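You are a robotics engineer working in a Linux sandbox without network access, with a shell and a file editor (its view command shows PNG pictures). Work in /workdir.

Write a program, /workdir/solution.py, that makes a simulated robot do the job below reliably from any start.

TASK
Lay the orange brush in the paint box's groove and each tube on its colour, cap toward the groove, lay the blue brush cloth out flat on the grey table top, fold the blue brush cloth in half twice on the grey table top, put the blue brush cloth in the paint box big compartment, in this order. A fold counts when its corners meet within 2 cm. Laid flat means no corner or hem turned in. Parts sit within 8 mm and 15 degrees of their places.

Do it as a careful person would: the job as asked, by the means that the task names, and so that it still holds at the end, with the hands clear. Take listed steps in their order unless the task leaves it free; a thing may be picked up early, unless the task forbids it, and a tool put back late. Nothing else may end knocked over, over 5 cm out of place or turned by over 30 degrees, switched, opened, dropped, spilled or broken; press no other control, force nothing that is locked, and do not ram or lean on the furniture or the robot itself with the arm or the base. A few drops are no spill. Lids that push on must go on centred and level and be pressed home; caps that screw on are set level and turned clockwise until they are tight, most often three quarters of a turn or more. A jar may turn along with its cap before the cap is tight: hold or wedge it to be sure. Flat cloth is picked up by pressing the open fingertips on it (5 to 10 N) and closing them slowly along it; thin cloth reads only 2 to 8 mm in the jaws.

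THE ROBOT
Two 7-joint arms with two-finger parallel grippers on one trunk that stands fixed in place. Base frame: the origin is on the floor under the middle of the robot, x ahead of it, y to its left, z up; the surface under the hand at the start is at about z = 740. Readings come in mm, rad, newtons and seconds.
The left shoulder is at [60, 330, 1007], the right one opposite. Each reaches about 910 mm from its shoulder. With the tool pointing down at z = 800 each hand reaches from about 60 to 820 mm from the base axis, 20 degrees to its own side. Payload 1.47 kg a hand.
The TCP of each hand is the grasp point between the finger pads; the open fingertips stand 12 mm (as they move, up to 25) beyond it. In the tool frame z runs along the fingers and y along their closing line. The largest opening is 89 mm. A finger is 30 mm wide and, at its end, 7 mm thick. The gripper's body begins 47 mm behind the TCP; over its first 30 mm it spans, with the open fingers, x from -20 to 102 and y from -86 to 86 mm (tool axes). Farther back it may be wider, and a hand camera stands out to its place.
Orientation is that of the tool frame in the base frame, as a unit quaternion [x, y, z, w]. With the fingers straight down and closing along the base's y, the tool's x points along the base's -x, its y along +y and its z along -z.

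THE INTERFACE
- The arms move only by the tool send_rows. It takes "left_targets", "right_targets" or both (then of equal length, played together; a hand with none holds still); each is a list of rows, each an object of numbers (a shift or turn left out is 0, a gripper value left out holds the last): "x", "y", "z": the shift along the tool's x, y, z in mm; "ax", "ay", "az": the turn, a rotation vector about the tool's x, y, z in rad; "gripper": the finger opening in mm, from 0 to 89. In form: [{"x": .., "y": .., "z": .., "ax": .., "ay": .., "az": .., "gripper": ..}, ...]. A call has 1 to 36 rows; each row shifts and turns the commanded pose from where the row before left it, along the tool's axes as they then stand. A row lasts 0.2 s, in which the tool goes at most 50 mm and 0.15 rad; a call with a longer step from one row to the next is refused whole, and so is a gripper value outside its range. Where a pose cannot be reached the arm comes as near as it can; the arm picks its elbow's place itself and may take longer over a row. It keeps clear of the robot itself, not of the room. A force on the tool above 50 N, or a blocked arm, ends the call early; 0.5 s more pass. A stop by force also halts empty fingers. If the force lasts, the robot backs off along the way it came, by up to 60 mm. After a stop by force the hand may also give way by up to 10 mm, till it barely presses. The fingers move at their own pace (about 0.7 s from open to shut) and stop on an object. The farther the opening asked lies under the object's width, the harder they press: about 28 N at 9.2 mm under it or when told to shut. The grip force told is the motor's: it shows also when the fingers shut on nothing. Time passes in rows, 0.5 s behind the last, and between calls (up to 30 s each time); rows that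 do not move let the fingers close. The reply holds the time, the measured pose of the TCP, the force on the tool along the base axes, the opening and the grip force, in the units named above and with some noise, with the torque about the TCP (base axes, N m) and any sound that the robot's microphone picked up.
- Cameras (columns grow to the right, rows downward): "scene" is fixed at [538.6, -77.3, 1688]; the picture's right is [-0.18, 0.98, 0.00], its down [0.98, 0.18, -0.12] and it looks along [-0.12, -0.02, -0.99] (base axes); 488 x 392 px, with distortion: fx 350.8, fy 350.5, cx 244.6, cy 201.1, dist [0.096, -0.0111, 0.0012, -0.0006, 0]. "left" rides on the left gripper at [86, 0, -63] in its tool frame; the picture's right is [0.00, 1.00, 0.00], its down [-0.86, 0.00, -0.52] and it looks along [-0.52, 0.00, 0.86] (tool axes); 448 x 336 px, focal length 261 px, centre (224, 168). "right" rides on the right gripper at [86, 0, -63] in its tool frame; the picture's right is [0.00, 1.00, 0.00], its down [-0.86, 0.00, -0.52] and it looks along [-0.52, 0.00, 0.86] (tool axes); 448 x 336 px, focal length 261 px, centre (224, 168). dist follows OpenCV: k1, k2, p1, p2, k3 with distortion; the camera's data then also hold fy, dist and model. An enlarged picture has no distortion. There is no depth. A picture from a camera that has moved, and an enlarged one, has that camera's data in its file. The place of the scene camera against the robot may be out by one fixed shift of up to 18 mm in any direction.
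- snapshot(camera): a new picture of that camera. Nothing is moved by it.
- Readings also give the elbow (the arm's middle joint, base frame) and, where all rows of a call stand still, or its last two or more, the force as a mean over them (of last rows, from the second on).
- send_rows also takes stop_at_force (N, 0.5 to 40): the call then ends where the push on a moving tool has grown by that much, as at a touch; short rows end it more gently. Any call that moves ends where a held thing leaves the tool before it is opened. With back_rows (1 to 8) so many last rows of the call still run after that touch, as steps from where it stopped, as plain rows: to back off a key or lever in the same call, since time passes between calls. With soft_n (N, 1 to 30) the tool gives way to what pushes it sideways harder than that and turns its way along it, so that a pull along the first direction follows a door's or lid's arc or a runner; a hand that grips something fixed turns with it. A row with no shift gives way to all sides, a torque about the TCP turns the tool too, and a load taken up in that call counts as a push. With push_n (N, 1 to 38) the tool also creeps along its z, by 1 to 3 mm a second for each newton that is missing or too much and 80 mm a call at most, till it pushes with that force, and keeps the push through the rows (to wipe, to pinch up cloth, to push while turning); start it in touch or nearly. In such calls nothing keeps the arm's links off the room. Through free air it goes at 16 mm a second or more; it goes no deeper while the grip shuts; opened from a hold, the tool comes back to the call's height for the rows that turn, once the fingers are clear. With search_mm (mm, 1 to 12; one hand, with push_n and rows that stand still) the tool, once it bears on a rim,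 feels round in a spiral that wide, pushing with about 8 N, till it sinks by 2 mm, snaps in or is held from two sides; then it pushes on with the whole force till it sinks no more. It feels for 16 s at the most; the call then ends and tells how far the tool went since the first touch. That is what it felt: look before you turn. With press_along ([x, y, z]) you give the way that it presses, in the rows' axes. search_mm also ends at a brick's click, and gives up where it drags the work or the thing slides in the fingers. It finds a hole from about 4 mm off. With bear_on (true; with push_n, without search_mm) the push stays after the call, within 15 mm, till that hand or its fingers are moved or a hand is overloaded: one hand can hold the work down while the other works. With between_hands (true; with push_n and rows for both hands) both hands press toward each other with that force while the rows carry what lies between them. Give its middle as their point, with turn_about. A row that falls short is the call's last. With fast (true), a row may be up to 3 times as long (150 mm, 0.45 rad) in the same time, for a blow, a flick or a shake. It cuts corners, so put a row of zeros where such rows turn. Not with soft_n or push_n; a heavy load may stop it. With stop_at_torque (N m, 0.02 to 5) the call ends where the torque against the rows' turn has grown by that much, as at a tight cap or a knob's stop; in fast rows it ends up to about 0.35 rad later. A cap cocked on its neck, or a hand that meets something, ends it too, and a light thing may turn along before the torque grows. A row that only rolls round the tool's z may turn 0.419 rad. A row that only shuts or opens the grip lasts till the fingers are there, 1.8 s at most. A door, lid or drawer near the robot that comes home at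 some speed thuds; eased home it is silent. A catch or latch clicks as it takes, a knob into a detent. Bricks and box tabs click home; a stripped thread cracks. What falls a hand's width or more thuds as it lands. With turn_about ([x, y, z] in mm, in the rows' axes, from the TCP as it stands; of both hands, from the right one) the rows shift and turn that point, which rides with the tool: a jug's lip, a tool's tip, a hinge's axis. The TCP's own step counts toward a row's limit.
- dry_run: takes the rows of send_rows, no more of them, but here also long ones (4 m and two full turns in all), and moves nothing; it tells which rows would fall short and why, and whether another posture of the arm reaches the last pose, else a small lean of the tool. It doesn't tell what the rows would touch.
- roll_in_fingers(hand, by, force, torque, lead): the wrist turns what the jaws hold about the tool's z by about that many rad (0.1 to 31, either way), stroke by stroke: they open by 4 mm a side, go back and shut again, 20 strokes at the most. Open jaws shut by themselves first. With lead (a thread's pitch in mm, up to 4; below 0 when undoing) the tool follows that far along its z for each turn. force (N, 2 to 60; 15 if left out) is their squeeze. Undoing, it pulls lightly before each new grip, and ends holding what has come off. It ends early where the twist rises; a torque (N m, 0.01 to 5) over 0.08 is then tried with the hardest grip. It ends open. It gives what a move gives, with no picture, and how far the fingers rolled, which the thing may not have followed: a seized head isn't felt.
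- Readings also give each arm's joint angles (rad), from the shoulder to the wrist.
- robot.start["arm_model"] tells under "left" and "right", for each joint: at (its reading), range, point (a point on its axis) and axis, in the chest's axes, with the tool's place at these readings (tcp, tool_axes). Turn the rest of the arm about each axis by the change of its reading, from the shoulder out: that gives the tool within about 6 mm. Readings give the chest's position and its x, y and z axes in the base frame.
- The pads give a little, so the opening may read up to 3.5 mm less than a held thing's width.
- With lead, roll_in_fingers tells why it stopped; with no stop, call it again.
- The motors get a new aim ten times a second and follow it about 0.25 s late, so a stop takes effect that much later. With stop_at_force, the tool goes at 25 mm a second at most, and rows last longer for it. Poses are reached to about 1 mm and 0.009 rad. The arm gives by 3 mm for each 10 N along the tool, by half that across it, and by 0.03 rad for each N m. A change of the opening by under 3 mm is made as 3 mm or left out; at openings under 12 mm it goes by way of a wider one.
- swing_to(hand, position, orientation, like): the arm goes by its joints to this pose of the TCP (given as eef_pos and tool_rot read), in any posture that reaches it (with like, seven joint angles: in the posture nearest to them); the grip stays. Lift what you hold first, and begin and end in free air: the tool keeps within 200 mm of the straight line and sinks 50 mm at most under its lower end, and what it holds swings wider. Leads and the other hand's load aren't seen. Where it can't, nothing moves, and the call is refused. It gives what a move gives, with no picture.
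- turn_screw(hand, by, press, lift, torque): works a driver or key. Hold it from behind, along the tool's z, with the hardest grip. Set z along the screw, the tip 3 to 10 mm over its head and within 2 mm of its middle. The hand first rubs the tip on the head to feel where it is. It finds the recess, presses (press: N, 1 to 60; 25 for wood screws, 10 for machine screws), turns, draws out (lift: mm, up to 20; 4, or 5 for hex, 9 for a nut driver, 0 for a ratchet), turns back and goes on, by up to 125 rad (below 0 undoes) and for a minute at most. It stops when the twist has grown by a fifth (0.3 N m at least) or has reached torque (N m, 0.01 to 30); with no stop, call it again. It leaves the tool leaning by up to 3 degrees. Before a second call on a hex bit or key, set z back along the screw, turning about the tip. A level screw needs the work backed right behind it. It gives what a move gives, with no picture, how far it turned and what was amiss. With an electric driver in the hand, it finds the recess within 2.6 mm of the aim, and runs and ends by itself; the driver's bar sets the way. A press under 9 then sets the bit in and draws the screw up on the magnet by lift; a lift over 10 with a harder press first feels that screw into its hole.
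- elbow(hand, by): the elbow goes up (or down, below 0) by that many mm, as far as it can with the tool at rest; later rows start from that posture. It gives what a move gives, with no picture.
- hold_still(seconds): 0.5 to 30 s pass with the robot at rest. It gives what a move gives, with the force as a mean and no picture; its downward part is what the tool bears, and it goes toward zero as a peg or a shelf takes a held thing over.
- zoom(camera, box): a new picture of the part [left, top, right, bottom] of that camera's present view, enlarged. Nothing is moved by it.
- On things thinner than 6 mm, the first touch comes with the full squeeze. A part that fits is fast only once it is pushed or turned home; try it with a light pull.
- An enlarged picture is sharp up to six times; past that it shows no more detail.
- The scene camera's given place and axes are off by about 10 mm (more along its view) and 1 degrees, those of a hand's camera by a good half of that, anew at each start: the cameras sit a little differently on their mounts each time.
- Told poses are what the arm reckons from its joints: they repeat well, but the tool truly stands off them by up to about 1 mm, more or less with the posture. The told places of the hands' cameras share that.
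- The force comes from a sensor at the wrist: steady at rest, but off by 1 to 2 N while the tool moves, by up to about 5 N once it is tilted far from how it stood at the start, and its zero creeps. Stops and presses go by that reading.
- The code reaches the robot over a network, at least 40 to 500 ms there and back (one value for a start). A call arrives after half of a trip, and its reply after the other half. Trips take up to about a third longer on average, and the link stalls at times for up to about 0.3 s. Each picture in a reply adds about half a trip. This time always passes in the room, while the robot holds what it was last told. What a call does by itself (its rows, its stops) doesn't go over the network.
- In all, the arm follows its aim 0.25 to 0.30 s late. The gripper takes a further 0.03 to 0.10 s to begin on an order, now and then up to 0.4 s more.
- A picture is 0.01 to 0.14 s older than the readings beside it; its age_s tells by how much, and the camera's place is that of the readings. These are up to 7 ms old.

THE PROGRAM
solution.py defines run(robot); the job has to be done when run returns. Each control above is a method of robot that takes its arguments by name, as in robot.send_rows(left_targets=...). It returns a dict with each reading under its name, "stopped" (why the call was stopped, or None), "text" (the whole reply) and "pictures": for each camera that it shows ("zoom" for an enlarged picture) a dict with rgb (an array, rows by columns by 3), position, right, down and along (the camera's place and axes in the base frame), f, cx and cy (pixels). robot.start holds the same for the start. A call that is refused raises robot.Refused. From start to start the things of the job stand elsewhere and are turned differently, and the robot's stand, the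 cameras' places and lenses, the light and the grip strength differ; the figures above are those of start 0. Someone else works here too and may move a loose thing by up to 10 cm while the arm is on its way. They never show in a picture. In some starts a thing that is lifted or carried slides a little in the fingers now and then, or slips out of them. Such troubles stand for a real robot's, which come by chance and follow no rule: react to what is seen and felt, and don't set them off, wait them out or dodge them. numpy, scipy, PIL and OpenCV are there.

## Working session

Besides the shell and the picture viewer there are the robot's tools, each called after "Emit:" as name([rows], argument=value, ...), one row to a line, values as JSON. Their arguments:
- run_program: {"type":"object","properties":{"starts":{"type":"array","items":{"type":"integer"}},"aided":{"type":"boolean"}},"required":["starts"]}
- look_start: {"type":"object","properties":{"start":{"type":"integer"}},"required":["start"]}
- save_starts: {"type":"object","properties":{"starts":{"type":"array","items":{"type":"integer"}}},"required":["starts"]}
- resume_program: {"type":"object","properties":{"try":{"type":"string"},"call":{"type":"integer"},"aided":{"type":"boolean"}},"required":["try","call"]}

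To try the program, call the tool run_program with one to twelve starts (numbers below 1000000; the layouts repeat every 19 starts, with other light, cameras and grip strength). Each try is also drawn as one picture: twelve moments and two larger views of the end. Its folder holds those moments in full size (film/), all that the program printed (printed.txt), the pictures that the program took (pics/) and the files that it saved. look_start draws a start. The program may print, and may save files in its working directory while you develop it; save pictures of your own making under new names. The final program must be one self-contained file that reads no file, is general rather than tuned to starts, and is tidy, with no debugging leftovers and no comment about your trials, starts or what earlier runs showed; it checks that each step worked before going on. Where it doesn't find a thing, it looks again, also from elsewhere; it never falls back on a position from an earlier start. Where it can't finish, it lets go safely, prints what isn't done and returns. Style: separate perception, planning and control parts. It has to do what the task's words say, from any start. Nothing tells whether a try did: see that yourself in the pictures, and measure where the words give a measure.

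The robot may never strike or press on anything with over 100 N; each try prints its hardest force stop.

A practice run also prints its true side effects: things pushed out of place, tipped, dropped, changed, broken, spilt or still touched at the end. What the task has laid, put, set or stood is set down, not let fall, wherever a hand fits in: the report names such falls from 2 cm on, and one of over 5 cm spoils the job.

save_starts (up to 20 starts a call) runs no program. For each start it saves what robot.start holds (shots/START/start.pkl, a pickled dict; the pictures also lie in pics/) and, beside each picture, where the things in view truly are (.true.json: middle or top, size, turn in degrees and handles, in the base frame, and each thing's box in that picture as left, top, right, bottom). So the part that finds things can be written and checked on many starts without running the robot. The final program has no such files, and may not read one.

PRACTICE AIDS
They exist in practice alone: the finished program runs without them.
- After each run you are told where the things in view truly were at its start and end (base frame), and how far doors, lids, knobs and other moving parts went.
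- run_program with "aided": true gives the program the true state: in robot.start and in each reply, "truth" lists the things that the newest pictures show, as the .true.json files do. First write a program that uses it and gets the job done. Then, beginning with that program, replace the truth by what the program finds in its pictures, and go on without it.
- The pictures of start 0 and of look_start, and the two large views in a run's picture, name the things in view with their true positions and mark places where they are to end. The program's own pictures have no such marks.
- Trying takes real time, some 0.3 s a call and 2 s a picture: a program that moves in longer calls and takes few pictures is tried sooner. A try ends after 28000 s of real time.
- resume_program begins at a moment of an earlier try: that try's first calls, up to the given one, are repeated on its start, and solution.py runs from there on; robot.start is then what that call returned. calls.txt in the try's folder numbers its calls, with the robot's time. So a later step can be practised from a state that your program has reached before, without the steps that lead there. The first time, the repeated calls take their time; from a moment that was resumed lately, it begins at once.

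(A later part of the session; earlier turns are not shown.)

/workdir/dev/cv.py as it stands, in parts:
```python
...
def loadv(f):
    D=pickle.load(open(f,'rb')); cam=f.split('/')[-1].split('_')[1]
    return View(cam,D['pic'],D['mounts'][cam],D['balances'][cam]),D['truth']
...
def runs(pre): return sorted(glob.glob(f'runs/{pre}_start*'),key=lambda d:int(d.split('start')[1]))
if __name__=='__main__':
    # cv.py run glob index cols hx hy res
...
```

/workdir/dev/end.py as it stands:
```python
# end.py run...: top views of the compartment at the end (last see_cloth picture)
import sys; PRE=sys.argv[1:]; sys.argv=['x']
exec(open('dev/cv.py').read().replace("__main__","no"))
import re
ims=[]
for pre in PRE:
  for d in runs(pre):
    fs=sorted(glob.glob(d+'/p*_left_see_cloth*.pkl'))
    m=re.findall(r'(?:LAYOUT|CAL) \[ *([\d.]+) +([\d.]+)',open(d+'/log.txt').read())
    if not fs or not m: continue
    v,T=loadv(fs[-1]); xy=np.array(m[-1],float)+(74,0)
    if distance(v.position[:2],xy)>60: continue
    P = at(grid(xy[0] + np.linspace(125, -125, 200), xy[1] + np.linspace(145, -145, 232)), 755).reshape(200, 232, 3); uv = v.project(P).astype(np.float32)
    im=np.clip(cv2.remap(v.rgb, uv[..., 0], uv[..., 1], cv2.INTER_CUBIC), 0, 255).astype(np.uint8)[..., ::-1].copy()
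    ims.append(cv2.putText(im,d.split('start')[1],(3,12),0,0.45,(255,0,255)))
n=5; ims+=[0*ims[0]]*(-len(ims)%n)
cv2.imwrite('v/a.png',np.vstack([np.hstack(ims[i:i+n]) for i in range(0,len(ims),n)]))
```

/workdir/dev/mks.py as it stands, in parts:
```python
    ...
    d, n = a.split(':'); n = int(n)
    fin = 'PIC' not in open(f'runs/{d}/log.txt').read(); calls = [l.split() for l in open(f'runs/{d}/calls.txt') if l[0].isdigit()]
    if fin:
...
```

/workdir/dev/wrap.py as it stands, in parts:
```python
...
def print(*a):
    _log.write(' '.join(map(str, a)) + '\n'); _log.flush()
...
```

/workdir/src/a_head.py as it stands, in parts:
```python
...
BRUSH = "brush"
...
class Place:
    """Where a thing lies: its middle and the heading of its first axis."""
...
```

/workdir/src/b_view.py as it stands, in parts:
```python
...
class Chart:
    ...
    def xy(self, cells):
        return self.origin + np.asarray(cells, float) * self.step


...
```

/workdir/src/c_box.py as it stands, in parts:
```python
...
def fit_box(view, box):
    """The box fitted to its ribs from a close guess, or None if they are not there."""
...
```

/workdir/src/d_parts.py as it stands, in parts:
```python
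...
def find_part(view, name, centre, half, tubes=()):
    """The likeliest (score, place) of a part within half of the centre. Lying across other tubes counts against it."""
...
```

View /workdir/v/a.png

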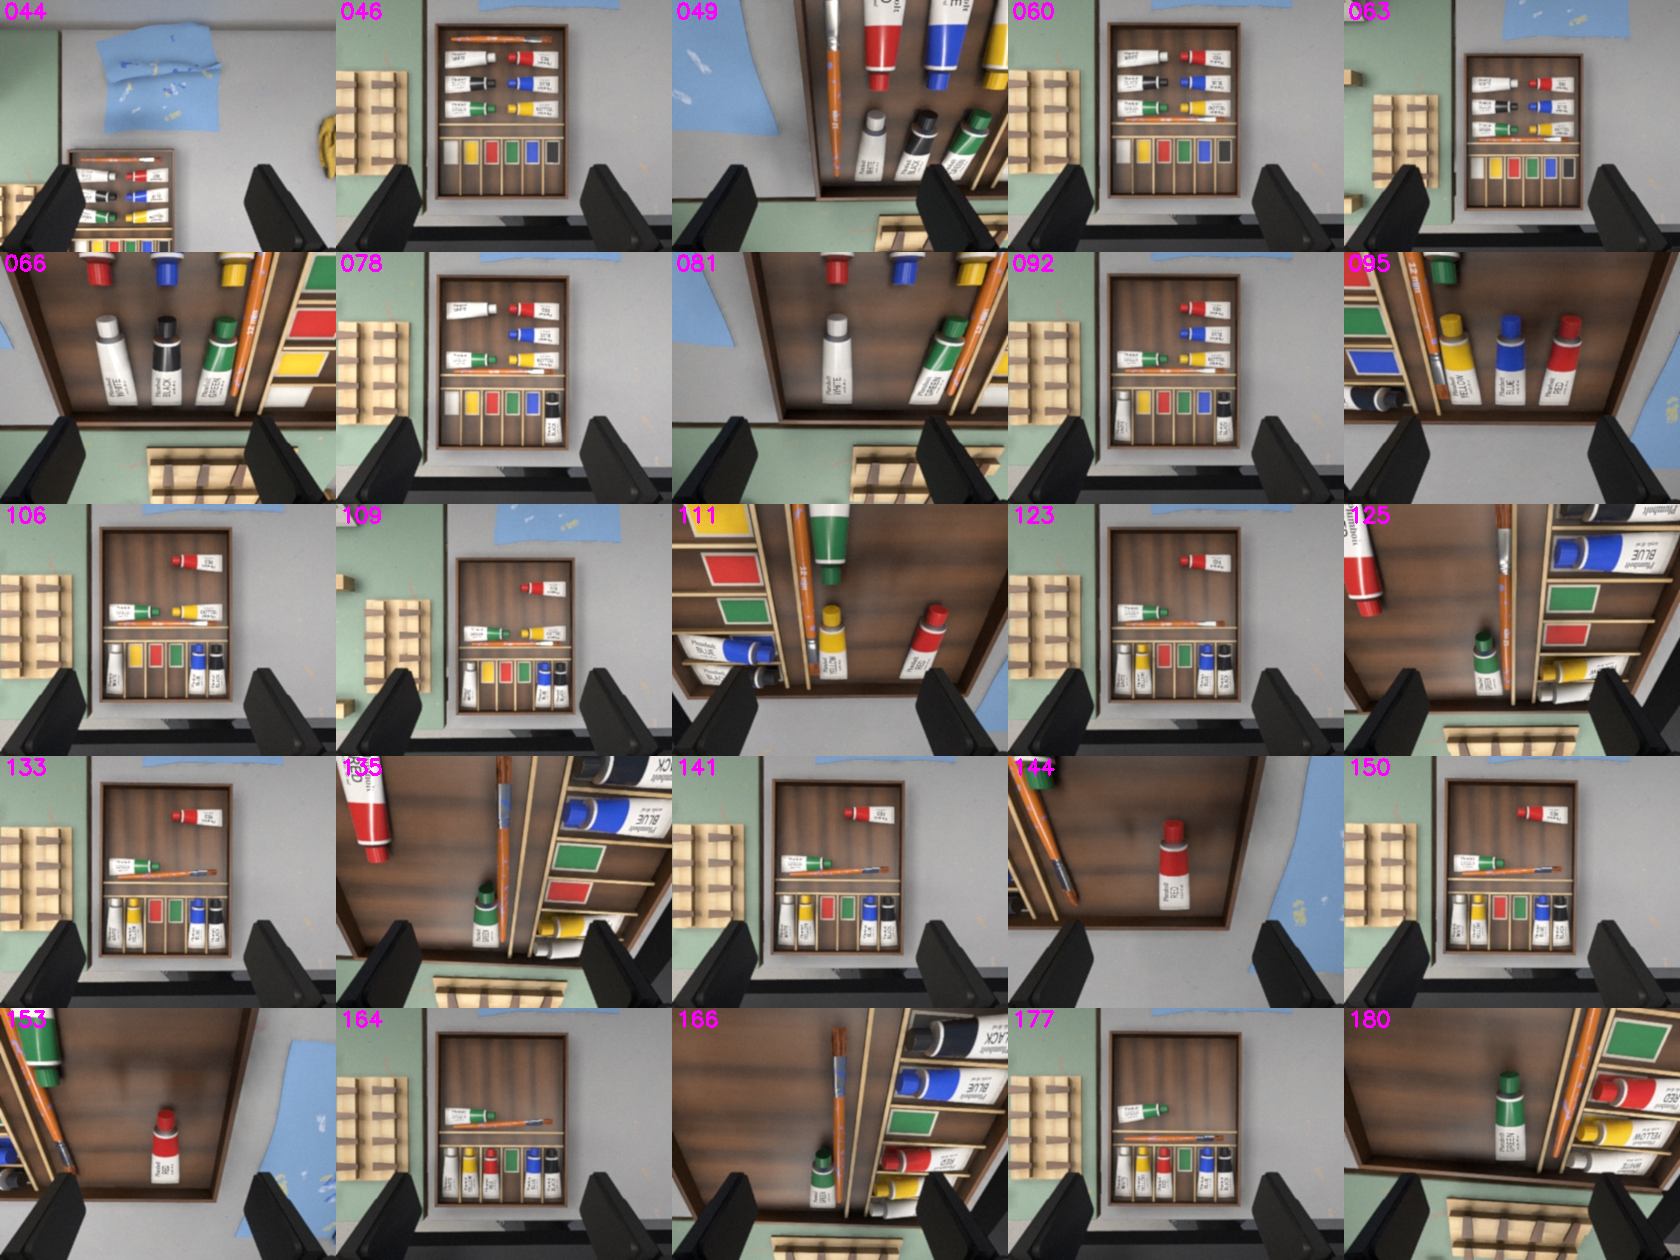

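```bash
cd /workdir && sed -n 30,60p runs/108_start430/calls.txt | cut -c1-200; ls src; wc -l src/*; grep -n "def \|^class " solution.py | sed -n 1,200p
```

```text
30 86.7 s send_rows
31 88.2 s send_rows
32 88.5 s snapshot
33 91.3 s send_rows
34 91.7 s snapshot
35 101.9 s send_rows
36 102.2 s snapshot
37 104.4 s send_rows
38 106.4 s send_rows
39 108.4 s send_rows
40 109.9 s send_rows
41 112.2 s send_rows
42 113.7 s send_rows
43 115.2 s send_rows
44 119.7 s send_rows
45 119.9 s snapshot
46 127.4 s send_rows
47 127.7 s snapshot
48 134.2 s send_rows
49 134.5 s snapshot
50 136.6 s send_rows
51 138.5 s send_rows
52 140.4 s send_rows
53 141.9 s send_rows
54 145.5 s send_rows
55 147.4 s send_rows
56 148.9 s send_rows
57 150.3 s send_rows
58 152.9 s send_rows
59 153.3 s snapshot
60 163.5 s send_rows
a_head.py
b_view.py
c_box.py
d_parts.py
e_cloth.py
f_plan.py
g_control.py
h_job.py
  128 src/a_head.py
  189 src/b_view.py
  156 src/c_box.py
   78 src/d_parts.py
  141 src/e_cloth.py
  475 src/f_plan.py
  224 src/g_control.py
  294 src/h_job.py
 1685 total
60:def tube_half_width(s):
64:def brush_half_width(s):
68:def unit(v):
73:def heading(angle):
77:def angle_of(v):
81:def left_of(v):
85:def wrap(angle, period=2 * PI):
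89:def distance(a, b):
93:def at(xy, z):
99:def grid(first, second):
103:class Place:
106:    def __init__(self, xy, yaw):
111:    def axes(self):
114:    def to_base(self, points):
119:    def to_own(self, points):
122:    def moved(self, along, across, turn=0.0):
125:    def near(self, other, mm, rad, period=2 * PI):
143:def ramp(values, low, high):
147:def unclipped(rgb):
153:class View:
156:    def __init__(self, camera, pic, mount=np.zeros(6), balance=np.ones(3)):
163:    def set_mount(self, mount):
168:    def project(self, points):
181:    def sees(self, points):
192:    def hsv(self):
195:    def layer(self, name):
201:    def _make_layer(self, name):
223:    def sample(self, name, points):
228:class Chart:
231:    def __init__(self, centre, half, z, step):
237:    def xy(self, cells):
241:class Pattern:
244:    def __init__(self, z, terms):
248:    def contrasts(self, view, place):
258:    def score(self, view, place):
261:    def candidates(self, view, centre, half, yaws, step, count):
288:    def refine(self, view, place, lever=40.0):
292:        def cost(p):
295:        def descend(p):
305:    def find(self, view, centre, half, yaws, step, count=4):
311:def turns(step_degrees, middle=0.0, spread=PI):
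320:def rib_lines():
327:def box_pattern(dz=0.0):
329:    def strips(shifts):
332:    def side(sign, outs):
341:def wall_pattern():
343:    def near(outs):
346:    def side(sign, outs):
359:def find_box(view, centre, half, yaws):
366:def grey_balance(view, box):
377:def see_ribs(view, box, reach):
392:def rib_errors(view, box, seen):
401:def fit_box(view, box):
414:def read_labels(view, box):
423:def see_labels(view, box, slots):
441:def calibrate(views, guesses, slots):
448:    def unpack(p):
454:    def label_errors(view, box, seen):
459:    def errors(p):
476:def band(along, across, z):
483:def tube_pattern(colour):
484:    def axis(s):
487:    def top(s):
490:    def edge(along, out):
493:    def back(along):
515:def brush_pattern():
516:    def line(along, share, out=0.0):
531:def find_part(view, name, centre, half, tubes=()):
542:def confirm_part(view, name, place):
557:class Cloth:
560:    def __init__(self, rim, real, area):
569:    def _widest_quadrilateral(rim):
579:    def _sharpen(self, rough, k):
594:    def side(self, k):
598:    def middle(self, k):
602:    def lengths(self):
606:    def gaps(self):
610:    def inside(self, k, along_next, along_last):
614:    def is_flat(self):
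618:    def measures(self, folds, slack=24):
623:    def lies_in(self, box):
627:    def still_there(self, view, raised, slack=7.0):
643:def find_cloth(view, centre, half, z=TABLE_Z + 1):
661:def ridge_is_even(view, held, along):
666:    def hem(aside):
673:class Eyes:
676:    def __init__(self, robot):
681:    def view(self, camera, pic):
684:    def look(self, camera):
687:    def balanced(self, view, box):
701:def lean_matrix(lean):
705:class Pose:
709:    def __init__(self, p, yaw, lean=(0.0, 0.0), opening=None):
716:    def axes(self):
720:    def at_height(self, z, opening=None):
723:    def raised(self, dz, opening=None):
726:    def toward(self, other, share):
731:def finger_length(opening):
736:def wrist_middle(hand, xy):
741:def wrist_yaw(hand, xy, yaw):
746:def reach_lean(hand, p):
756:def air_pose(hand, xy, z, yaw, opening=None):
760:def tip_pose(hand, xy, z, yaw, span, lean=(0.0, 0.0), opening=None):
768:def camera_pose(hand, xy, height, yaw=PI, lean=CAMERA_LEAN):
775:def easy_posture(hand, pose):
781:def rest_pose(hand, yaw=None):
788:def calibration_poses(hand, box):
790:    def over(u, v, height, turn, lean):
800:def part_goal(name, place, box, slots):
806:def sits_at(name, place, goal, mm, rad):
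810:def half_length(name):
814:def part_section(name, along):
821:def part_points(name, place):
828:def part_faces(name, place, points):
837:def box_height(box, points):
845:class Layout:
848:    def __init__(self, box, parts):
856:    def _resting_rise(self, name, place):
865:    def top(self, name, points):
869:    def height(self, points, without=None):
873:    def is_free(self, name, place):
878:    def is_covered(self, name):
882:    def lowest_tips(self, name, grip, opening, margin):
892:class Hold(NamedTuple):
910:class Transfer(NamedTuple):
920:def plan_transfer(hand, name, layout, goal, misses, crowding):
952:def carrying_way(hand, box, take, lay, z):
960:def wrist_yaws(hand, grip, spot):
969:def lay_options(name, layout, goal, along, width):
977:def plan_nudge(name, layout, goal):
993:def covers_box(cloth, box, margin=10.0):
997:def tracks_off_box(cloth, box):
1010:def folding_place(box):
1016:def bezier(points, count):
1022:def tracks_to_spread(cloth, goal):
1033:def tracks_to_smooth(cloth):
1040:def pat(hand, xy, yaw):
1045:class Pinch(NamedTuple):
1059:    def middle(self, opening):
1062:    def pose(self, opening, dz=0.0):
1066:    def closing(self):
1070:    def undoing(self):
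1075:def jaw_yaw(line, near):
1080:class Handling(NamedTuple):
1096:def first_fold(cloth, attempt):
1104:    def handling(hand, middle, inset):
1111:        def pose(on, up, lean=0.0, opening=None):
1125:def second_fold(cloth, attempt):
1135:    def pose(xy, up, share, opening=None):
1145:def carry_to_box(cloth, attempt, box):
1159:    def pose(u, v, up, twist, lean=0.0, opening=None, on=0.0):
1172:class Unfinished(Exception):
1176:class Arms:
1179:    def __init__(self, robot):
1184:    def pose(self, hand):
1192:    def opening(self, hand):
1196:    def rows(poses):
1206:    def play(self, paths, **options):
1225:    def move(self, ways, step=45.0, **options):
1237:    def go(self, hand, *poses, step=45.0, **options):
1240:    def grip(self, hands, openings, **options):
1244:    def is_at(self, hand, goal, mm):
1248:    def is_wound(self, hand, twist):
1253:    def rise(self, hand):
1264:    def unwind(self, hand, goal):
1275:    def route(self, hand, goal):
1281:    def travel(self, goals, twist=PI):
1292:    def hover(self, goals, twist=PI):
1300:    def rest(self, *hands):
1306:    def set_down(self, hands):
1313:    def clear(self):
1319:    def take(self, hand, plan, aside=0.0):
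1332:    def holds(self, hand, plan):
1335:    def lay(self, hand, plan):
1342:    def let_go(self, hand, opening):
1346:    def slide(self, tracks, yaws, step, top=TABLE_Z, force=5):
1348:        def touching(hand, xy, dz):
1361:    def pinch(self, pinches):
1374:    def pinch_higher(self, hand):
1380:    def undo(self, pinches):
1384:    def handle(self, work):
1402:class Job:
1403:    def __init__(self, robot):
1415:    def look_down(self, hand, xy, height):
1420:    def look_round(self):
1424:    def search_box(self):
1436:    def approach_box(self, hand, guess):
1446:    def survey(self):
1469:    def see_box(self, offset=(-25, 0), height=425):
1483:    def see_layout(self):
1497:    def see_cloth(self, hand, xy):
1509:    def reach_cloth(self, hand, plan):
1524:    def uncover(self):
1535:    def goals(self):
1538:    def misplaced(self, mm, rad):
1545:    def transfer(self, name, layout, crowding=0.0):
1562:    def nudge(self, name, layout):
1574:    def stow_parts(self):
1592:    def slide_cloth(self, looking_hand, plan_tracks, yaws, step):
1593:        def plan(cloth):
```

```bash
cd /workdir && (time timeout 560 python dev/rp.py 108) 2>&1 | tail -20
```

```text
runs/108_start421 [437.8 229.6] [0.94 1.   1.06]
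runs/108_start422 [437.  181.4] [1.02 1.   0.99]
runs/108_start423 [437.  180.1] [1.08 1.   0.91]
runs/108_start424 [436.6 179.3] [0.95 1.   1.02]
runs/108_start425 [436.4 180.8] [0.99 1.   1.  ]
runs/108_start426 [437.2 229.8] [0.95 1.   1.01]
runs/108_start427 [437.2 179.8] [0.97 1.   1.02]
runs/108_start428 [437.5 180. ] [0.97 1.   1.06]
runs/108_start429 [437.  180.3] [1.02 1.   0.99]
runs/108_start430 [437.3 179.9] [0.99 1.   1.  ]
runs/108_start431 [437.2 180.1] [0.95 1.   1.03]
runs/108_start432 [436.6 180.5] [1.06 1.   0.96]

real	1m50.489s
user	1m52.197s
sys	0m0.180s
```

```bash
cd /workdir && sed -n 795,992p solution.py
```

```text
    return [over(-75, 40, 240, -PI / 2, 0.25)]


# ---- The brush and the tubes ----

def part_goal(name, place, box, slots):
    if name == BRUSH:
        return box.moved(GROOVE_U, 0, PI / 2 if wrap(place.yaw - box.yaw) > 0 else -PI / 2)
    return box.moved(SLOT_U, SLOT_V[slots[name]])


def sits_at(name, place, goal, mm, rad):
    return place.near(goal, mm, rad, PI if name == BRUSH else 2 * PI)


def half_length(name):
    return BRUSH_HALF if name == BRUSH else TUBE_HALF


def part_section(name, along):
    """The height of the axis, the half width and the half height along a part that lies on the box's floor."""
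    if name == BRUSH:
        return BRUSH_Z, brush_half_width(along), brush_half_width(along)
    return TUBE_Z + 0.13 * along, tube_half_width(along), np.interp(along, (-47, 0, 34, 40), (1, 8, 12.5, 9))


def part_points(name, place):
    """Points under the middle of a part."""
    along = np.arange(4 - half_length(name), half_length(name) - 4, 2.0)
    return place.to_base(np.vstack([np.c_[along, share * part_section(name, along)[1]]
                                    for share in np.linspace(-0.7, 0.7, 5)]))


def part_faces(name, place, points):
    """For points of the plane: where along a part they lie, and the heights of its two sides (NaN beside it)."""
    along, across = place.to_own(points).T
    axis, width, height = part_section(name, along)
    depth = np.where((abs(along) < half_length(name)) & (abs(across) < width), height, np.nan)
    depth *= np.sqrt(np.maximum(1 - (across / width) ** 2, 0))
    return along, np.maximum(axis - depth, FLOOR_Z), axis + depth


def box_height(box, points):
    """The height of the box's top surface, or of the table, at points of the plane."""
    u, v = box.to_own(points).T
    out = np.maximum(abs(u) - BOX_HALF[0], abs(v) - BOX_HALF[1])
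    rib = (abs(u[:, None] - STRIP_U).min(1) < 1.5) | ((u < STRIP_U[0]) & (abs(v[:, None] - DIVIDER_V).min(1) < 1.5))
    return np.select([out > 0, out > -BOX_WALL, rib], [TABLE_Z, RIM_Z, RIB_Z], FLOOR_Z)


class Layout:
    """The box and the parts in and round it, as a height map. Of two parts that overlap, the later one is on top."""

    def __init__(self, box, parts):
        self.box = box
        self.parts = {}
        self.rises = {}
        for name, place in parts.items():
            self.rises[name] = self._resting_rise(name, place)
            self.parts[name] = place

    def _resting_rise(self, name, place):
        """How far above the box's floor a part rests on what is under it, as a function of the place along it."""
        points = part_points(name, place)
        along, under, _ = part_faces(name, place, points)
        slopes = np.linspace(-0.4, 0.4, 81)
        middles = (self.height(points) - under - slopes[:, None] * along).max(1)
        best = np.argmin(middles + 5 * abs(slopes))
        return np.poly1d([slopes[best], middles[best]])

    def top(self, name, points):
        along, _, upper = part_faces(name, self.parts[name], points)
        return np.nan_to_num(upper + self.rises[name](along), nan=TABLE_Z)

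    def height(self, points, without=None):
        return np.max([box_height(self.box, points)]
                      + [self.top(name, points) for name in self.parts if name != without], 0)

    def is_free(self, name, place):
        """Whether no other part takes up that place."""
        points = part_points(name, place)
        return np.mean(self.height(points, name) > box_height(self.box, points)) < 0.03

    def is_covered(self, name):
        points = part_points(name, self.parts[name])
        return any(np.mean(self.top(other, points) > self.top(name, points) + 5) > 0.03 for other in self.parts)

    def lowest_tips(self, name, grip, opening, margin):
        """How low the fingertips can go and shut at a grip. A finger is 7 mm thick at its end, and 13 from 8 mm up."""
        lowest = []
        for thickness, above in ((7.0, 0.0), (13.0, 8.0)):
            across = np.linspace(0.3 * opening, opening / 2 + thickness + margin, 12)
            points = grip.to_base(grid(np.linspace(-15 - margin, 15 + margin, 17), np.r_[across, -across]))
            lowest.append(self.height(points, name).max() + 1.5 - above)
        return max(lowest)


class Hold(NamedTuple):
    """Where the fingers' middle stands along a part and where they touch it, how far below its axis their tips go, and
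    by how much they may stay higher than that."""
    along: float
    touch: float
    depth: float
    slack: float


BRUSH_HOLDS = [Hold(along, math.copysign(max(abs(along) - 15, 0), along), 2.5, 2.0)
               for along in (0, 15, -15, 30, -30, 50, -50)]
TUBE_HOLDS = [Hold(along, along - 15, 2.0, 1.5) for along in (16, 8, 24, 0)] + [Hold(55, 46, 5.0, 3.5)]

# How much wider than the part the fingers open, and how far off its axis they stand. The brush rolls out of their way.
BRUSH_FITS = grid((7, 5), np.arange(-6, 6.1, 1.0))
TUBE_FITS = [(play, share * play) for play, share in grid((12, 8, 5), (0.0, -0.25, 0.25, -0.45, 0.45))]


class Transfer(NamedTuple):
    """How a part is taken, carried and laid down. A touch may stop the fingers up to slack above the taking pose."""
    take: Pose
    slack: float
    opening: float
    width: float
    way: list
    lay: Pose


def plan_transfer(hand, name, layout, goal, misses, crowding):
    """The best way to bring a part to its goal, or None where the fingers have no room. After misses they try another
    hold, and deeper. With some crowding (mm) they may come down on the flanks of other things and wedge them aside."""
    place, rise = layout.parts[name], layout.rises[name]
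    holds, fits = (BRUSH_HOLDS, BRUSH_FITS) if name == BRUSH else (TUBE_HOLDS, TUBE_FITS)
    liked = (0, 0, 50, -50) if name == BRUSH else (16, 55)
    options = []
    for hold in holds:
        axis, half_width, _ = part_section(name, hold.touch)
        width, above = 2 * float(half_width), rise(hold.touch)
        deep = axis + above - hold.depth
        lay_cost, spot, lay_tips = min(lay_options(name, layout, goal, hold.along, width), key=lambda option: option[0])
        for play, shift in fits:
            grip = place.moved(hold.along, shift)
            lack = layout.lowest_tips(name, grip, width + play, 1.5) - deep
            if lack <= hold.slack + crowding and wrist_yaws(hand, grip, spot):
                tips = deep + np.clip(lack, -np.clip(above, 0, min(5 + 3 * misses, 12)), hold.slack)
                cost = (0.15 * abs(hold.along - liked[misses % len(liked)]) - 0.5 * play + 0.4 * abs(shift)
                        + max(lack, 0) + lay_cost)
                options.append((cost, grip, tips, spot, max(lay_tips, tips - above + 1.0), play, width,
                                deep + hold.slack))
    if not options:
        return None
    _, grip, tips, spot, lay_tips, play, width, highest = min(options, key=lambda option: option[0])
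    yaws = wrist_yaws(hand, grip, spot)
    take = air_pose(hand, grip.xy, tips + finger_length(width), yaws[0])
    lay = air_pose(hand, spot.xy, lay_tips + finger_length(width), yaws[1])
    lift = max(32.0 - rise([-half_length(name), half_length(name)]).min(), 12.0)
    way = carrying_way(hand, layout.box, take, lay, max(take.p[2] + lift, RIM_Z + 4 + finger_length(width)))
    return Transfer(take, max(highest - tips, 1.5) + crowding, width + play, width, way, lay)


def carrying_way(hand, box, take, lay, z):
    """Low, and well inside the walls while the hand turns, so that a part that slips falls neither far nor out."""
    u, v = box.to_own(take.toward(lay, 0.6).p)
    clear_v = BOX_HALF[1] - 70 * min(abs(lay.yaw - take.yaw), 1.0)
    turned = air_pose(hand, box.to_base((u, np.clip(v, -clear_v, clear_v))), z, take.toward(lay, 0.8).yaw)
    return [take.at_height(z), turned, lay.at_height(z)]


def wrist_yaws(hand, grip, spot):
    """The yaws for taking and laying a part, both within the wrist's range, or None."""
    for flip in (PI, 0.0):
        yaws = [wrist_yaw(hand, place.xy, place.yaw + flip) for place in (grip, spot)]
        if all(abs(yaw - wrist_middle(hand, place.xy)) < PI - 0.2 for yaw, place in zip(yaws, (grip, spot))):
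            return yaws
    return None


def lay_options(name, layout, goal, along, width):
    """(cost, place of the grip, fingertip height): by a wall a tube is turned a little to make room for a finger."""
    for aside in (0.0,) if name == BRUSH else (0.0, 5.0, -5.0):
        spot = goal.moved(along, aside, aside / (TUBE_HALF + along) if aside else 0.0)
        tips = max(RIB_Z + 1.5, layout.lowest_tips(name, spot, width + 4, 0.3))
        yield 0.7 * abs(aside) + 0.5 * (tips - RIB_Z), spot, tips


def plan_nudge(name, layout, goal):
    """For a part in its own groove or slot but not far enough along: (fingertip track, its height), or
    None."""
    place, rise = layout.parts[name], layout.rises[name](16.0)
    along, across = goal.to_own(place.xy)
    if not (3 < abs(along) < 30 and abs(across) < 7 and rise < 5 and sits_at(name, place, goal, 31, 0.15)):
        return None
    axis, _, height = part_section(name, 16.0)
    return [place.to_base((16, 0)), place.to_base((16, 0)) - along * goal.axes[0]], axis + height + rise


# ---- The cloth ----

SPINE_X = 386.0
```

```bash
cd /workdir && sed -n 1170,1345p solution.py; sed -n 1465,1592p solution.py
```

```text
# ======================================================================================================================

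class Unfinished(Exception):
    """A step cannot be done."""


class Arms:
    """Drives the two hands by poses in the base frame."""

    def __init__(self, robot):
        self.robot = robot
        self.reading = robot.start
        self.aims = {hand: self.pose(hand) for hand in HANDS}

    def pose(self, hand):
        axes = Rotation.from_quat(self.reading[f"{hand}_tool_rot"]).as_matrix()
        p = np.array(self.reading[f"{hand}_eef_pos"], float)
        lean = unit(axes[:2, 2]) * math.acos(min(1.0, -axes[2, 2]))
        yaw = angle_of((lean_matrix(lean).T @ axes)[:, 1]) - PI / 2
        wrist = wrist_middle(hand, p) + SIDE[hand] * self.reading[f"{hand}_joint angles"][6]
        return Pose(p, wrist + wrap(yaw - wrist), lean)

    def opening(self, hand):
        return self.reading[f"{hand}_opening"]

    @staticmethod
    def rows(poses):
        """The steps from each pose to the next, in the tool's axes."""
        rows = []
        for a, b in zip(poses, poses[1:]):
            step = np.r_[a.axes.T @ (b.p - a.p), Rotation.from_matrix(a.axes.T @ b.axes).as_rotvec()]
            rows.append(dict(zip(("x", "y", "z", "ax", "ay", "az"), step.tolist())))
            if b.opening is not None:
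                rows[-1]["gripper"] = float(b.opening)
        return rows

    def play(self, paths, **options):
        """Plays a row for each step of each hand's path. True if nothing stopped them and none fell short."""
        count = max(len(path) for path in paths.values()) - 1
        size = math.ceil(count / math.ceil(count / 36))
        compared = slice(2 if "push_n" in options else 3)
        for first in range(0, count, size):
            parts = {hand: path[first:first + size + 1] for hand, path in paths.items()}
            self.reading = self.robot.send_rows(**{f"{hand}_targets": self.rows(part) for hand, part in parts.items()},
                                                **options)
            done = not self.reading["stopped"] and all(
                distance(self.pose(hand).p[compared], part[-1].p[compared]) < 8 for hand, part in parts.items())
            if not done:
                break
        for hand, path in paths.items():
            pose, end = self.pose(hand), path[-1]
            there = done and not options and distance(pose.p, end.p) < 2.5 and abs(pose.axes - end.axes).max() < 0.02
            self.aims[hand] = end.raised(0.0) if there else pose
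        return done

    def move(self, ways, step=45.0, **options):
        """Takes the hands through their poses together, by at most step mm a row."""
        paths = {hand: [self.aims[hand]] for hand in ways}
        for stage in zip(*ways.values()):
            legs = [(paths[hand], paths[hand][-1], pose) for hand, pose in zip(ways, stage)]
            count = max(max(distance(a.p, b.p) / step, (abs(b.yaw - a.yaw) + distance(a.lean, b.lean)) / 0.14)
                        for _, a, b in legs)
            count = max(1, math.ceil(count - 1e-6))
            for path, a, b in legs:
                path += [a.toward(b, (k + 1) / count) for k in range(count)]
        return self.play(paths, **options)

    def go(self, hand, *poses, step=45.0, **options):
        return self.move({hand: poses}, step, **options)

    def grip(self, hands, openings, **options):
        return self.play({hand: [self.aims[hand]] + [self.aims[hand].raised(0.0, o) for o in openings]
                          for hand in hands}, **options)

    def is_at(self, hand, goal, mm):
        pose = self.pose(hand)
        return distance(pose.p, goal.p) < mm and abs(pose.axes - goal.axes).max() < 0.015 * mm

    def is_wound(self, hand, twist):
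        """Whether the shoulder is near its end, or the upper arm twisted by more than so much."""
        joints = self.reading[f"{hand}_joint angles"]
        return abs(joints[0]) > 2.2 or abs(joints[2]) > twist

    def rise(self, hand):
        """Up to the travelling height, and outward first if the arm is cramped. True if the hand is well clear then."""
        for out in (0, 60):
            here = self.aims[hand]
            xy = here.p[:2] + out * unit(here.p[:2] - SHOULDER[hand][:2])
            self.go(hand, Pose(at(xy, here.p[2] + out / 2), here.yaw, here.lean),
                    air_pose(hand, xy, max(here.p[2], TRAVEL_Z), here.yaw))
            if self.aims[hand].p[2] > TRAVEL_Z - 60:
                return True
        return False

    def unwind(self, hand, goal):
        """Changes the arm's posture high over the table, and comes down to the goal."""
        if not self.rise(hand):
            return
        above = air_pose(hand, goal.p[:2], TRAVEL_Z, goal.yaw) if goal.p[2] < TRAVEL_Z else goal
        with suppress(self.robot.Refused):
            self.reading = self.robot.swing_to(hand=hand, position=above.p.tolist(), like=easy_posture(hand, above),
                                               orientation=Rotation.from_matrix(above.axes).as_quat().tolist())
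        self.aims[hand] = self.pose(hand)
        self.go(hand, goal)

    def route(self, hand, goal):
        """The way to a goal above all that lies on the table."""
        here = self.aims[hand]
        up = air_pose(hand, here.p[:2], HOVER_Z, here.yaw) if here.p[2] < HOVER_Z - 10 else here
        return [up, goal.at_height(max(goal.p[2], HOVER_Z), goal.opening), goal]

    def travel(self, goals, twist=PI):
        """Takes the hands to their goals. True if they got there."""
        for _ in range(2):
            self.move({hand: self.route(hand, goal) for hand, goal in goals.items()})
            if all(self.is_at(hand, goal, 2.5) for hand, goal in goals.items()):
                break
        for hand, goal in goals.items():
            if self.is_wound(hand, twist) or not self.is_at(hand, goal, 6):
                self.unwind(hand, goal)
        return all(self.is_at(hand, goal, 6) for hand, goal in goals.items())

    def hover(self, goals, twist=PI):
        """Takes the hands to where their work begins, after an idle one has made way."""
        self.rest(*(hand for hand in HANDS if hand not in goals))
        if not self.travel(goals, twist):
            self.rest(*goals)
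            if not self.travel(goals, twist):
                raise Unfinished("the hands cannot get there")

    def rest(self, *hands):
        goals = {hand: rest_pose(hand, self.aims[hand].yaw) for hand in hands}
        goals = {hand: goal for hand, goal in goals.items() if distance(goal.p, self.aims[hand].p) > 10}
        if goals:
            self.travel(goals)

    def set_down(self, hands):
        """Lowers what the hands still hold, where they are, and lets go of it."""
        for hand in hands:
            if self.reading[f"{hand}_finger_force"] > 5 and self.opening(hand) > 1.2:
                self.go(hand, self.aims[hand].at_height(TABLE_Z + 35), step=5, stop_at_force=4)
                self.let_go(hand, min(self.opening(hand) + 12, OPEN))

    def clear(self):
        self.set_down(HANDS)
        self.rest(*HANDS)

    # ---- The brush and the tubes ----

    def take(self, hand, plan, aside=0.0):
        """From above a part: down round it, grip and lift. True if it is in the fingers."""
        pose = Pose(plan.take.p + aside * plan.take.axes[:, 1], plan.take.yaw, plan.take.lean)
        self.go(hand, pose.raised(45, plan.opening), pose.at_height(max(pose.p[2] + 16, RIM_Z + 30)), step=20)
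        if not self.go(hand, pose, step=4, stop_at_force=4) and self.pose(hand).p[2] > pose.p[2] + plan.slack:
            self.go(hand, pose.raised(45), step=20)
            return False
        self.grip([hand], [plan.width, plan.width - 9.5, plan.width - 9.5])
        if not self.holds(hand, plan):
            self.let_go(hand, plan.opening)
            return False
        return self.go(hand, plan.way[0], step=12) and self.holds(hand, plan)

    def holds(self, hand, plan):
        return plan.width - 6.5 < self.opening(hand) < plan.width + 9

    def lay(self, hand, plan):
        """Carries the part to its place and sets it down; if the way is barred, it is set down there."""
        arrived = self.go(hand, *plan.way[1:], step=30)
        if self.holds(hand, plan):
            self.go(hand, plan.lay if arrived else self.aims[hand].at_height(plan.lay.p[2]), step=5, stop_at_force=5)
        self.let_go(hand, max(self.opening(hand), plan.width) + 4.5)

    def let_go(self, hand, opening):
        self.grip([hand], [opening, opening])
        self.go(hand, self.aims[hand].raised(45), step=15)

                    self.eyes.mounts.update(mounts)
                    return
        raise Unfinished("the paint box is not plain to see")

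    def see_box(self, offset=(-25, 0), height=425):
        """Follows the box, wherever it may have been moved, and gives a view of it from straight above."""
        for attempt in range(4):
            view = self.look_down("left", self.box.to_base(offset), height + 25 * attempt)
            box = fit_box(view, self.box)
            if not box:
                rough = find_box(view, self.box.xy, 140, turns(2, self.box.yaw, 0.6))
                box = rough and fit_box(view, rough)
                self.box = box or rough or (self.search_box() if attempt else self.box)
            if box and distance(view.position[:2], box.to_base(offset)) < 60:
                self.box = box
                return view
        raise Unfinished("the paint box is not plain to see")

    def see_layout(self):
        """The box and the parts; one that is missing or doubtful is looked for from two more places."""
        self.parts, scores = {}, dict.fromkeys(COLOURS + (BRUSH,), 0.0)
        for offset, height in (((-25, 0), 425), ((20, 30), 470), ((-70, -20), 400)):
            view = self.see_box(offset, height)
            for name in [name for name, score in scores.items() if score < SURE_SCORE]:
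                others = [place for other, place in self.parts.items() if BRUSH not in (name, other) and other != name]
                score, place = find_part(view, name, self.box.xy, 230, others)
                if score > scores[name]:
                    scores[name], self.parts[name] = score, place
            if min(scores.values()) >= SURE_SCORE:
                break
        return Layout(self.box, dict(sorted(self.parts.items(), key=lambda part: self.lifted_at[part[0]])))

    def see_cloth(self, hand, xy):
        """Finds the cloth from straight above: first at xy, then where some of it shows."""
        for attempt in range(3):
            view = self.look_down(hand, xy, 520 + 30 * attempt)
            cloth = find_cloth(view, xy, 400)
            if cloth and (cloth.whole or attempt):
                self.cloth = cloth
                return cloth
            cloth = cloth or find_cloth(self.look_round(), WORK_AREA[0], 700)
            xy = cloth.centre if cloth else xy + (0, -200)
        raise Unfinished("the cloth is not to be seen")

    def reach_cloth(self, hand, plan):
        """Brings the hands over the cloth by plan(cloth) -> (work, poses), and plans anew if it has been moved."""
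        settled = False
        for _ in range(4):
            cloth = self.cloth
            work, poses = plan(cloth)
            self.arms.hover(poses, twist=0.9)
            raised = 3 if cloth.is_flat() and not covers_box(cloth, self.box) else 20
            if settled or all(cloth.still_there(self.eyes.look(looking), raised) for looking in poses):
                return work
            settled = distance(self.see_cloth(hand, cloth.centre).centre, cloth.centre) < 8
        raise Unfinished("the cloth does not keep still")

    # ---- The brush and the tubes ----

    def uncover(self):
        """Slides the cloth off the box, where it hides the brush."""
        self.see_cloth("left", self.box.to_base((200, -20)))
        for _ in range(3):
            if not covers_box(self.cloth, self.box):
                return
            self.slide_cloth("left", lambda cloth: tracks_off_box(cloth, self.box), PUSHING_YAWS, 12)
            self.see_cloth("left", self.cloth.centre + (90, -70))
        if covers_box(self.cloth, self.box):
            raise Unfinished("the cloth stays on the box")

    def goals(self):
        return {name: part_goal(name, place, self.box, self.slots) for name, place in self.parts.items()}

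    def misplaced(self, mm, rad):
        """The parts that are not seen at their places: the brush first, then the tubes from the walls inward."""
        goals = self.goals()
        order = [BRUSH] + sorted(COLOURS, key=lambda colour: -abs(SLOT_V[self.slots[colour]]))
        return [name for name in order
                if name not in goals or not sits_at(name, self.parts[name], goals[name], mm, rad)]

    def transfer(self, name, layout, crowding=0.0):
        """One try at carrying a part to its place. False if the fingers have no room at it."""
        goal, misses = self.goals()[name], self.misses[name]
        plan = plan_transfer("left", name, layout, goal, misses, crowding)
        if not plan:
            return False
        self.arms.hover({"left": plan.take.at_height(HOVER_Z + 5, OPEN)})
        finer = confirm_part(self.eyes.look("left"), name, self.parts[name])
        if finer:
            layout.parts[name] = finer
            plan = plan_transfer("left", name, layout, goal, misses, crowding) or plan
        self.misses[name] += 1
        if (finer or misses) and self.arms.take("left", plan, (0.0, 1.5, -1.5)[misses % 3]):
            self.arms.lay("left", plan)
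            self.lifted_at[name], self.misses[name] = self.arms.reading["time_s"], 0
        return True

    def nudge(self, name, layout):
        """One try at drawing a part along its groove or slot. False if it does not lie there."""
        goal = self.goals()[name]
        plan = plan_nudge(name, layout, goal)
        if not plan:
            return False
        track, top = plan
        yaw = jaw_yaw(goal.axes[0], wrist_middle("left", goal.xy))
        self.arms.hover({"left": air_pose("left", track[0], HOVER_Z, yaw, 0)})
        self.arms.slide({"left": track}, {"left": yaw}, 3, top, 3)
        return True

    def stow_parts(self):
        """Looks, and does the safest thing that helps, till all parts are at their places."""
        attempts = Counter()
        while True:
            layout, goals = self.see_layout(), self.goals()
            todo = [name for name in self.misplaced(6.0, 0.17) if name in goals and attempts[name] < 10
                    and layout.is_free(name, goals[name]) and not layout.is_covered(name)]
            todo.sort(key=lambda name: self.misses[name] // 2)
            ways = (self.transfer, self.nudge, partial(self.transfer, crowding=8.0))
            tried = next((name for way in ways for name in todo if way(name, layout)), None)
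            if not tried:
                break
            attempts[tried] += 1
        if self.misplaced(*TOLERANCE):
            raise Unfinished("not at its place: " + ", ".join(self.misplaced(*TOLERANCE)))

    # ---- The cloth ----

    def slide_cloth(self, looking_hand, plan_tracks, yaws, step):
```

```bash
cd /workdir && sed -n 1,60p solution.py; sed -n 1,12p dev/cv.py
```

```text
"""Pack a paint box: brush and tubes to their places, then the cloth laid flat, folded twice and put in.

The file has five parts: the models of the things, perception, planning, control, and the job that ties them.
Lengths are in mm, angles in rad, and places in the robot's base frame unless a frame is named.
"""
import math
from collections import Counter
from contextlib import suppress
from functools import cached_property, partial
from typing import NamedTuple

import cv2
import numpy as np
from scipy import ndimage, optimize
from scipy.spatial.transform import Rotation

PI = math.pi

# ======================================================================================================================
# Models
# ======================================================================================================================

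TABLE_Z = 740.0

# The robot.
HANDS = ("left", "right")
SIDE = {"left": 1, "right": -1}
SHOULDER = {"left": np.array([60.0, 330.0, 1007.0]), "right": np.array([60.0, -330.0, 1007.0])}
CAMERA_IN_TOOL = np.array([86.0, 0.0, -63.0])
CAMERA_LEAN = math.atan2(0.52, 0.86)
OPEN = 89.0

# The paint box. Its frame has u pointing from the tube slots to the big compartment, and v to the left of that.
BOX_HALF = np.array([178.0, 135.0])
BOX_WALL = 6.0
FLOOR_Z = TABLE_Z + 6.0
RIB_Z = FLOOR_Z + 8.0
RIM_Z = TABLE_Z + 26.0
STRIP_U = (-52.5, -25.5)
GROOVE_U = -39.0
SLOT_U = -113.0
SLOT_V = (np.arange(6) - 2.5) * 43.5
DIVIDER_V = (np.arange(5) - 2.0) * 43.5
LABEL_U = -83.5
LABEL_AREA = 43.0 * 24.0
COMPARTMENT_U = 74.0
COMPARTMENT_HALF = np.array([98.0, 129.0])

# A tube's frame has its first axis toward the cap; the brush's has it toward the bristles.
BRUSH = "brush"
BRIGHT_COLOURS = ("red", "blue", "green", "yellow")
COLOURS = BRIGHT_COLOURS + ("black", "white")
TUBE_HALF = 53.0
TUBE_Z = FLOOR_Z + 8.0
BRUSH_HALF = 103.5
BRUSH_Z = FLOOR_Z + 6.0
CLOTH_SIDES = (363.0, 303.0)


def tube_half_width(s):
import sys,glob,pickle
exec(''.join(open(f).read() for f in sorted(glob.glob('src/[a-e]_*.py'))))
from PIL import Image
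def loadv(f):
    D=pickle.load(open(f,'rb')); cam=f.split('/')[-1].split('_')[1]
    return View(cam,D['pic'],D['mounts'][cam],D['balances'][cam]),D['truth']
def top(v,c,hx,hy,res=1.0,z=743,gain=True):
    xs=np.arange(c[0]+hx,c[0]-hx,-res); ys=np.arange(c[1]+hy,c[1]-hy,-res)
    P=at(grid(xs,ys),z).reshape(len(xs),len(ys),3); uv=v.project(P).astype(np.float32)
    im=cv2.remap(v.rgb,uv[...,0],uv[...,1],cv2.INTER_CUBIC)
    return np.ascontiguousarray(np.clip(im,0,255).astype(np.uint8)),lambda p:(int((c[1]+hy-p[1])/res),int((c[0]+hx-p[0])/res))
def sheet(ims,cols,out='v/a.png'):
```

```bash
cd /workdir && cat > dev/bx.py <<'E'
# bx.py run_start: box and brush place in each see_box picture
import sys; A=sys.argv[1:]; sys.argv=['x']
exec(open('dev/cv.py').read().replace("__main__","no"))
import re
for d in A:
    m=re.findall(r'CAL \[ *([\d.]+) +([\d.]+)',open(f'runs/{d}/log.txt').read())
    box=Place(np.array(m[-1],float),0.0)
    for f in sorted(glob.glob(f'runs/{d}/p*left_see_box*.pkl')):
        v,_=loadv(f); b=fit_box(v,box)
        if not b: print(f,'no'); continue
        box=b; s,p=find_part(v,BRUSH,box.xy,230,[])
        print(f.split('/')[-1][:4],box.xy.round(1),round(math.degrees(box.yaw),1),'brush',round(s,2),p.xy.round(1),round(math.degrees(p.yaw),1))
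E
python dev/bx.py 108_start430; python - <<'E'
import glob,os
for r in ('105','108'):
  for d in sorted(glob.glob(f'/workdir/runs/{r}_start*')):
    s=''
    for f in sorted(glob.glob(d+'/p*.pkl')):
        b=os.path.basename(f)
        s+= 'B' if 'see_box' in b else 'C' if 'see_cloth' in b else ('l' if 'left' in b else 'r')
    print(d[-12:],s)
E
```

```text
p046 [437.5 180.3] 0.0 brush 0.64 [589.2 184.3] -90.7
p060 [437.2 180.3] 0.0 brush 0.29 [420.1 177.9] -90.7
p063 [437.2 180.1] 0.0 brush 0.55 [420.5 178.1] -90.5
p078 [437.1 179.9] -0.1 brush 0.31 [419.6 178. ] -90.7
p092 [437.2 180.6] -0.1 brush 0.32 [420.  179.3] -90.5
p106 [437.3 180.8] -0.0 brush 0.27 [419.7 178.2] -90.8
p109 [437.3 180.7] -0.1 brush 0.38 [419.9 178.6] -90.7
p123 [437.4 180.6] -0.1 brush 0.58 [420.8 178.8] -90.3
runs/108_start430/p133_left_see_box.pkl no
runs/108_start430/p141_left_see_box.pkl no
p150 [431.  180.6] -0.6 brush 0.78 [423.3 176.5] -87.0
p164 [430.2 181. ] -0.5 brush 0.75 [422.8 176.4] -87.1
p177 [430.3 181.1] -0.6 brush 0.7 [390.9 180.7] -90.1
p190 [430.4 181.1] -0.7 brush 0.71 [391.1 182.2] -89.9
p245 [430.6 180.7] -0.7 brush 0.78 [391.2 182.2] -90.0
p258 [430.8 181. ] -0.6 brush 0.72 [391.3 181.7] -89.9
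105_start409 ClrCCBlBlBlBlBlBlBlBClrClrlrCrCBlBC
105_start410 ClrCBlBlBlBlBlBlBlBClrClrlrCrCBlBC
105_start411 ClrCBlBlBlBlBlBlBlBClrClrlrCrCBlBC
105_start412 CClrCBlBlBlBlBlBlBlBlBlBClrClrlrCrCBlBC
105_start413 ClCCCBlBlBlBlBlBlBlBClrClrlrCrCBlBC
105_start414 ClrCBlBlBlBlBlBlBlBlBClrClrlrCrCBlBC
105_start415 ClrCBlBlBlBlBlBlBlBClrClrlrCrCBlBC
105_start416 ClrCBlBlBlBlBlBlBlBClrClrlrCrCBlBC
105_start417 CClrCBlBlBlBlBlBlBlBlBClrClrlrCrCBrBC
105_start418 ClrCBlBlBlBlBlBlBlBClrClrlrCrCBrBC
105_start419 ClrCBlBlBlBlBlBlBlBClrClrlrCrCBlBC
105_start420 CClrCBlBlBlBlBlBlBlBlBClrClrlrCrCBlBC
108_start421 ClrCBlBlBlBlBlBlBlBClrClrlrCrCBlBC
108_start422 ClrCBlBlBlBlBlBlBlBClrClrlrCrCBlBC
108_start423 ClrCBlBlBlBlBlBlBlBClrClrlrCrCBlBC
108_start424 ClrCBlBlBlBlBlBlBlBClrClrlrCrCBlBC
108_start425 ClrCBlBlBlBlBlBlBlBClrClrlrCrCBlBC
108_start426 CClrCBlBlBlBlBlBlBlBClrClrlrCrCBlBC
108_start427 ClrCBlBlBlBlBlBlBlBlBlBClrClrlrCrCBlBC
108_start428 ClrCCBlBlBlBlBlBlBlBClrClrlrCrCBlBC
108_start429 ClrCCBlBlBlBlBlBlBlBlBlBClrClrlrCrCBlBC
108_start430 ClrCBlBBlBlBlBBlBlBlBlBlBlBlBClrClrlrCrCBlBC
108_start431 CClrCBlBlBlBlBlBlBlBlBClrClrlrCrCBlBC
108_start432 ClrCBlBlBlBlBlBlBlBlBlBlBClrClrlrCrCBlBC
```

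```bash
cd /workdir && python - <<'E'
import glob,os
kind={9:'ok',8:'LOST-in-carry',5:'LOST-at-lift',6:'empty-grip',4:'blocked-descent',1:'not-confirmed'}
for r in ('105','108'):
  for d in sorted(glob.glob(f'runs/{r}_start*')):
    calls=[l.split()[3] for l in open(d+'/calls.txt') if l[0].isdigit()]
    pics=sorted(glob.glob(d+'/pics/*.png')); pics=[p for p in pics if not os.path.basename(p).startswith('000')]
    snaps=[i for i,c in enumerate(calls) if c=='snapshot']
    assert len(snaps)==len(pics),(d,len(snaps),len(pics))
    tags=[]
    for p in pics:
        n=os.path.basename(p)[:3]; g=glob.glob(f'{d}/p{n}_*.pkl')
        tags.append('' if not g else 'B' if 'see_box' in g[0] else 'C' if 'see_cloth' in g[0] else 'c')
    out=[]
    for k in range(1,len(tags)-3):
        if tags[k-1:k+2]==['B','c','B']:
            n=snaps[k+1]-snaps[k]-1; out.append(kind.get(n,str(n)))
    print(d[-3:],out)
E
python dev/end.py 108
```

```text
409 ['ok', 'ok', 'ok', 'ok', 'ok', 'ok', 'ok']
410 ['ok', 'ok', '12', 'ok', 'ok', 'ok', 'ok']
411 ['ok', 'ok', 'ok', 'ok', 'ok', 'ok', 'ok']
412 ['ok', 'ok', 'ok', 'ok', 'ok', 'LOST-at-lift', 'LOST-at-lift', 'ok', 'ok']
413 ['ok', 'ok', 'ok', 'ok', 'ok', 'ok', 'ok']
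414 ['ok', 'LOST-in-carry', 'ok', 'ok', 'ok', 'ok', 'ok', 'ok']
415 ['ok', 'ok', 'ok', 'ok', 'ok', 'ok', 'ok']
416 ['ok', 'ok', 'ok', 'ok', 'ok', 'ok', 'ok']
417 ['ok', 'ok', 'ok', 'LOST-at-lift', 'ok', 'ok', 'ok', 'ok']
418 ['ok', 'ok', 'ok', 'ok', 'ok', 'ok', 'ok']
419 ['ok', 'ok', 'ok', 'ok', 'ok', 'ok', 'ok']
420 ['ok', 'ok', 'ok', 'ok', 'ok', 'ok', 'LOST-in-carry', 'ok']
421 ['ok', 'ok', '12', 'ok', 'ok', 'ok', 'ok']
422 ['ok', 'ok', 'ok', 'ok', 'ok', 'ok', 'ok']
423 ['ok', 'ok', 'ok', 'ok', 'ok', 'ok', 'ok']
424 ['ok', 'ok', 'ok', 'ok', 'ok', 'ok', 'ok']
425 ['ok', 'ok', 'ok', 'ok', 'ok', 'ok', 'ok']
426 ['ok', '12', 'ok', 'ok', 'ok', 'ok', 'ok']
427 ['ok', 'ok', '12', 'ok', 'ok', 'LOST-at-lift', 'ok', 'LOST-in-carry', 'ok']
428 ['ok', 'ok', 'ok', 'ok', 'ok', 'ok', 'ok']
429 ['LOST-at-lift', 'ok', 'ok', 'ok', 'LOST-in-carry', 'ok', 'ok', 'ok', 'ok']
430 ['LOST-in-carry', 'ok', 'ok', 'ok', 'ok', 'LOST-at-lift', 'blocked-descent', 'LOST-at-lift', 'ok', 'ok', 'ok']
431 ['LOST-at-lift', 'ok', '12', 'ok', 'ok', 'ok', 'ok', 'ok']
432 ['ok', '12', 'LOST-in-carry', 'LOST-at-lift', 'ok', 'ok', 'ok', 'ok', 'LOST-at-lift', 'ok']
```

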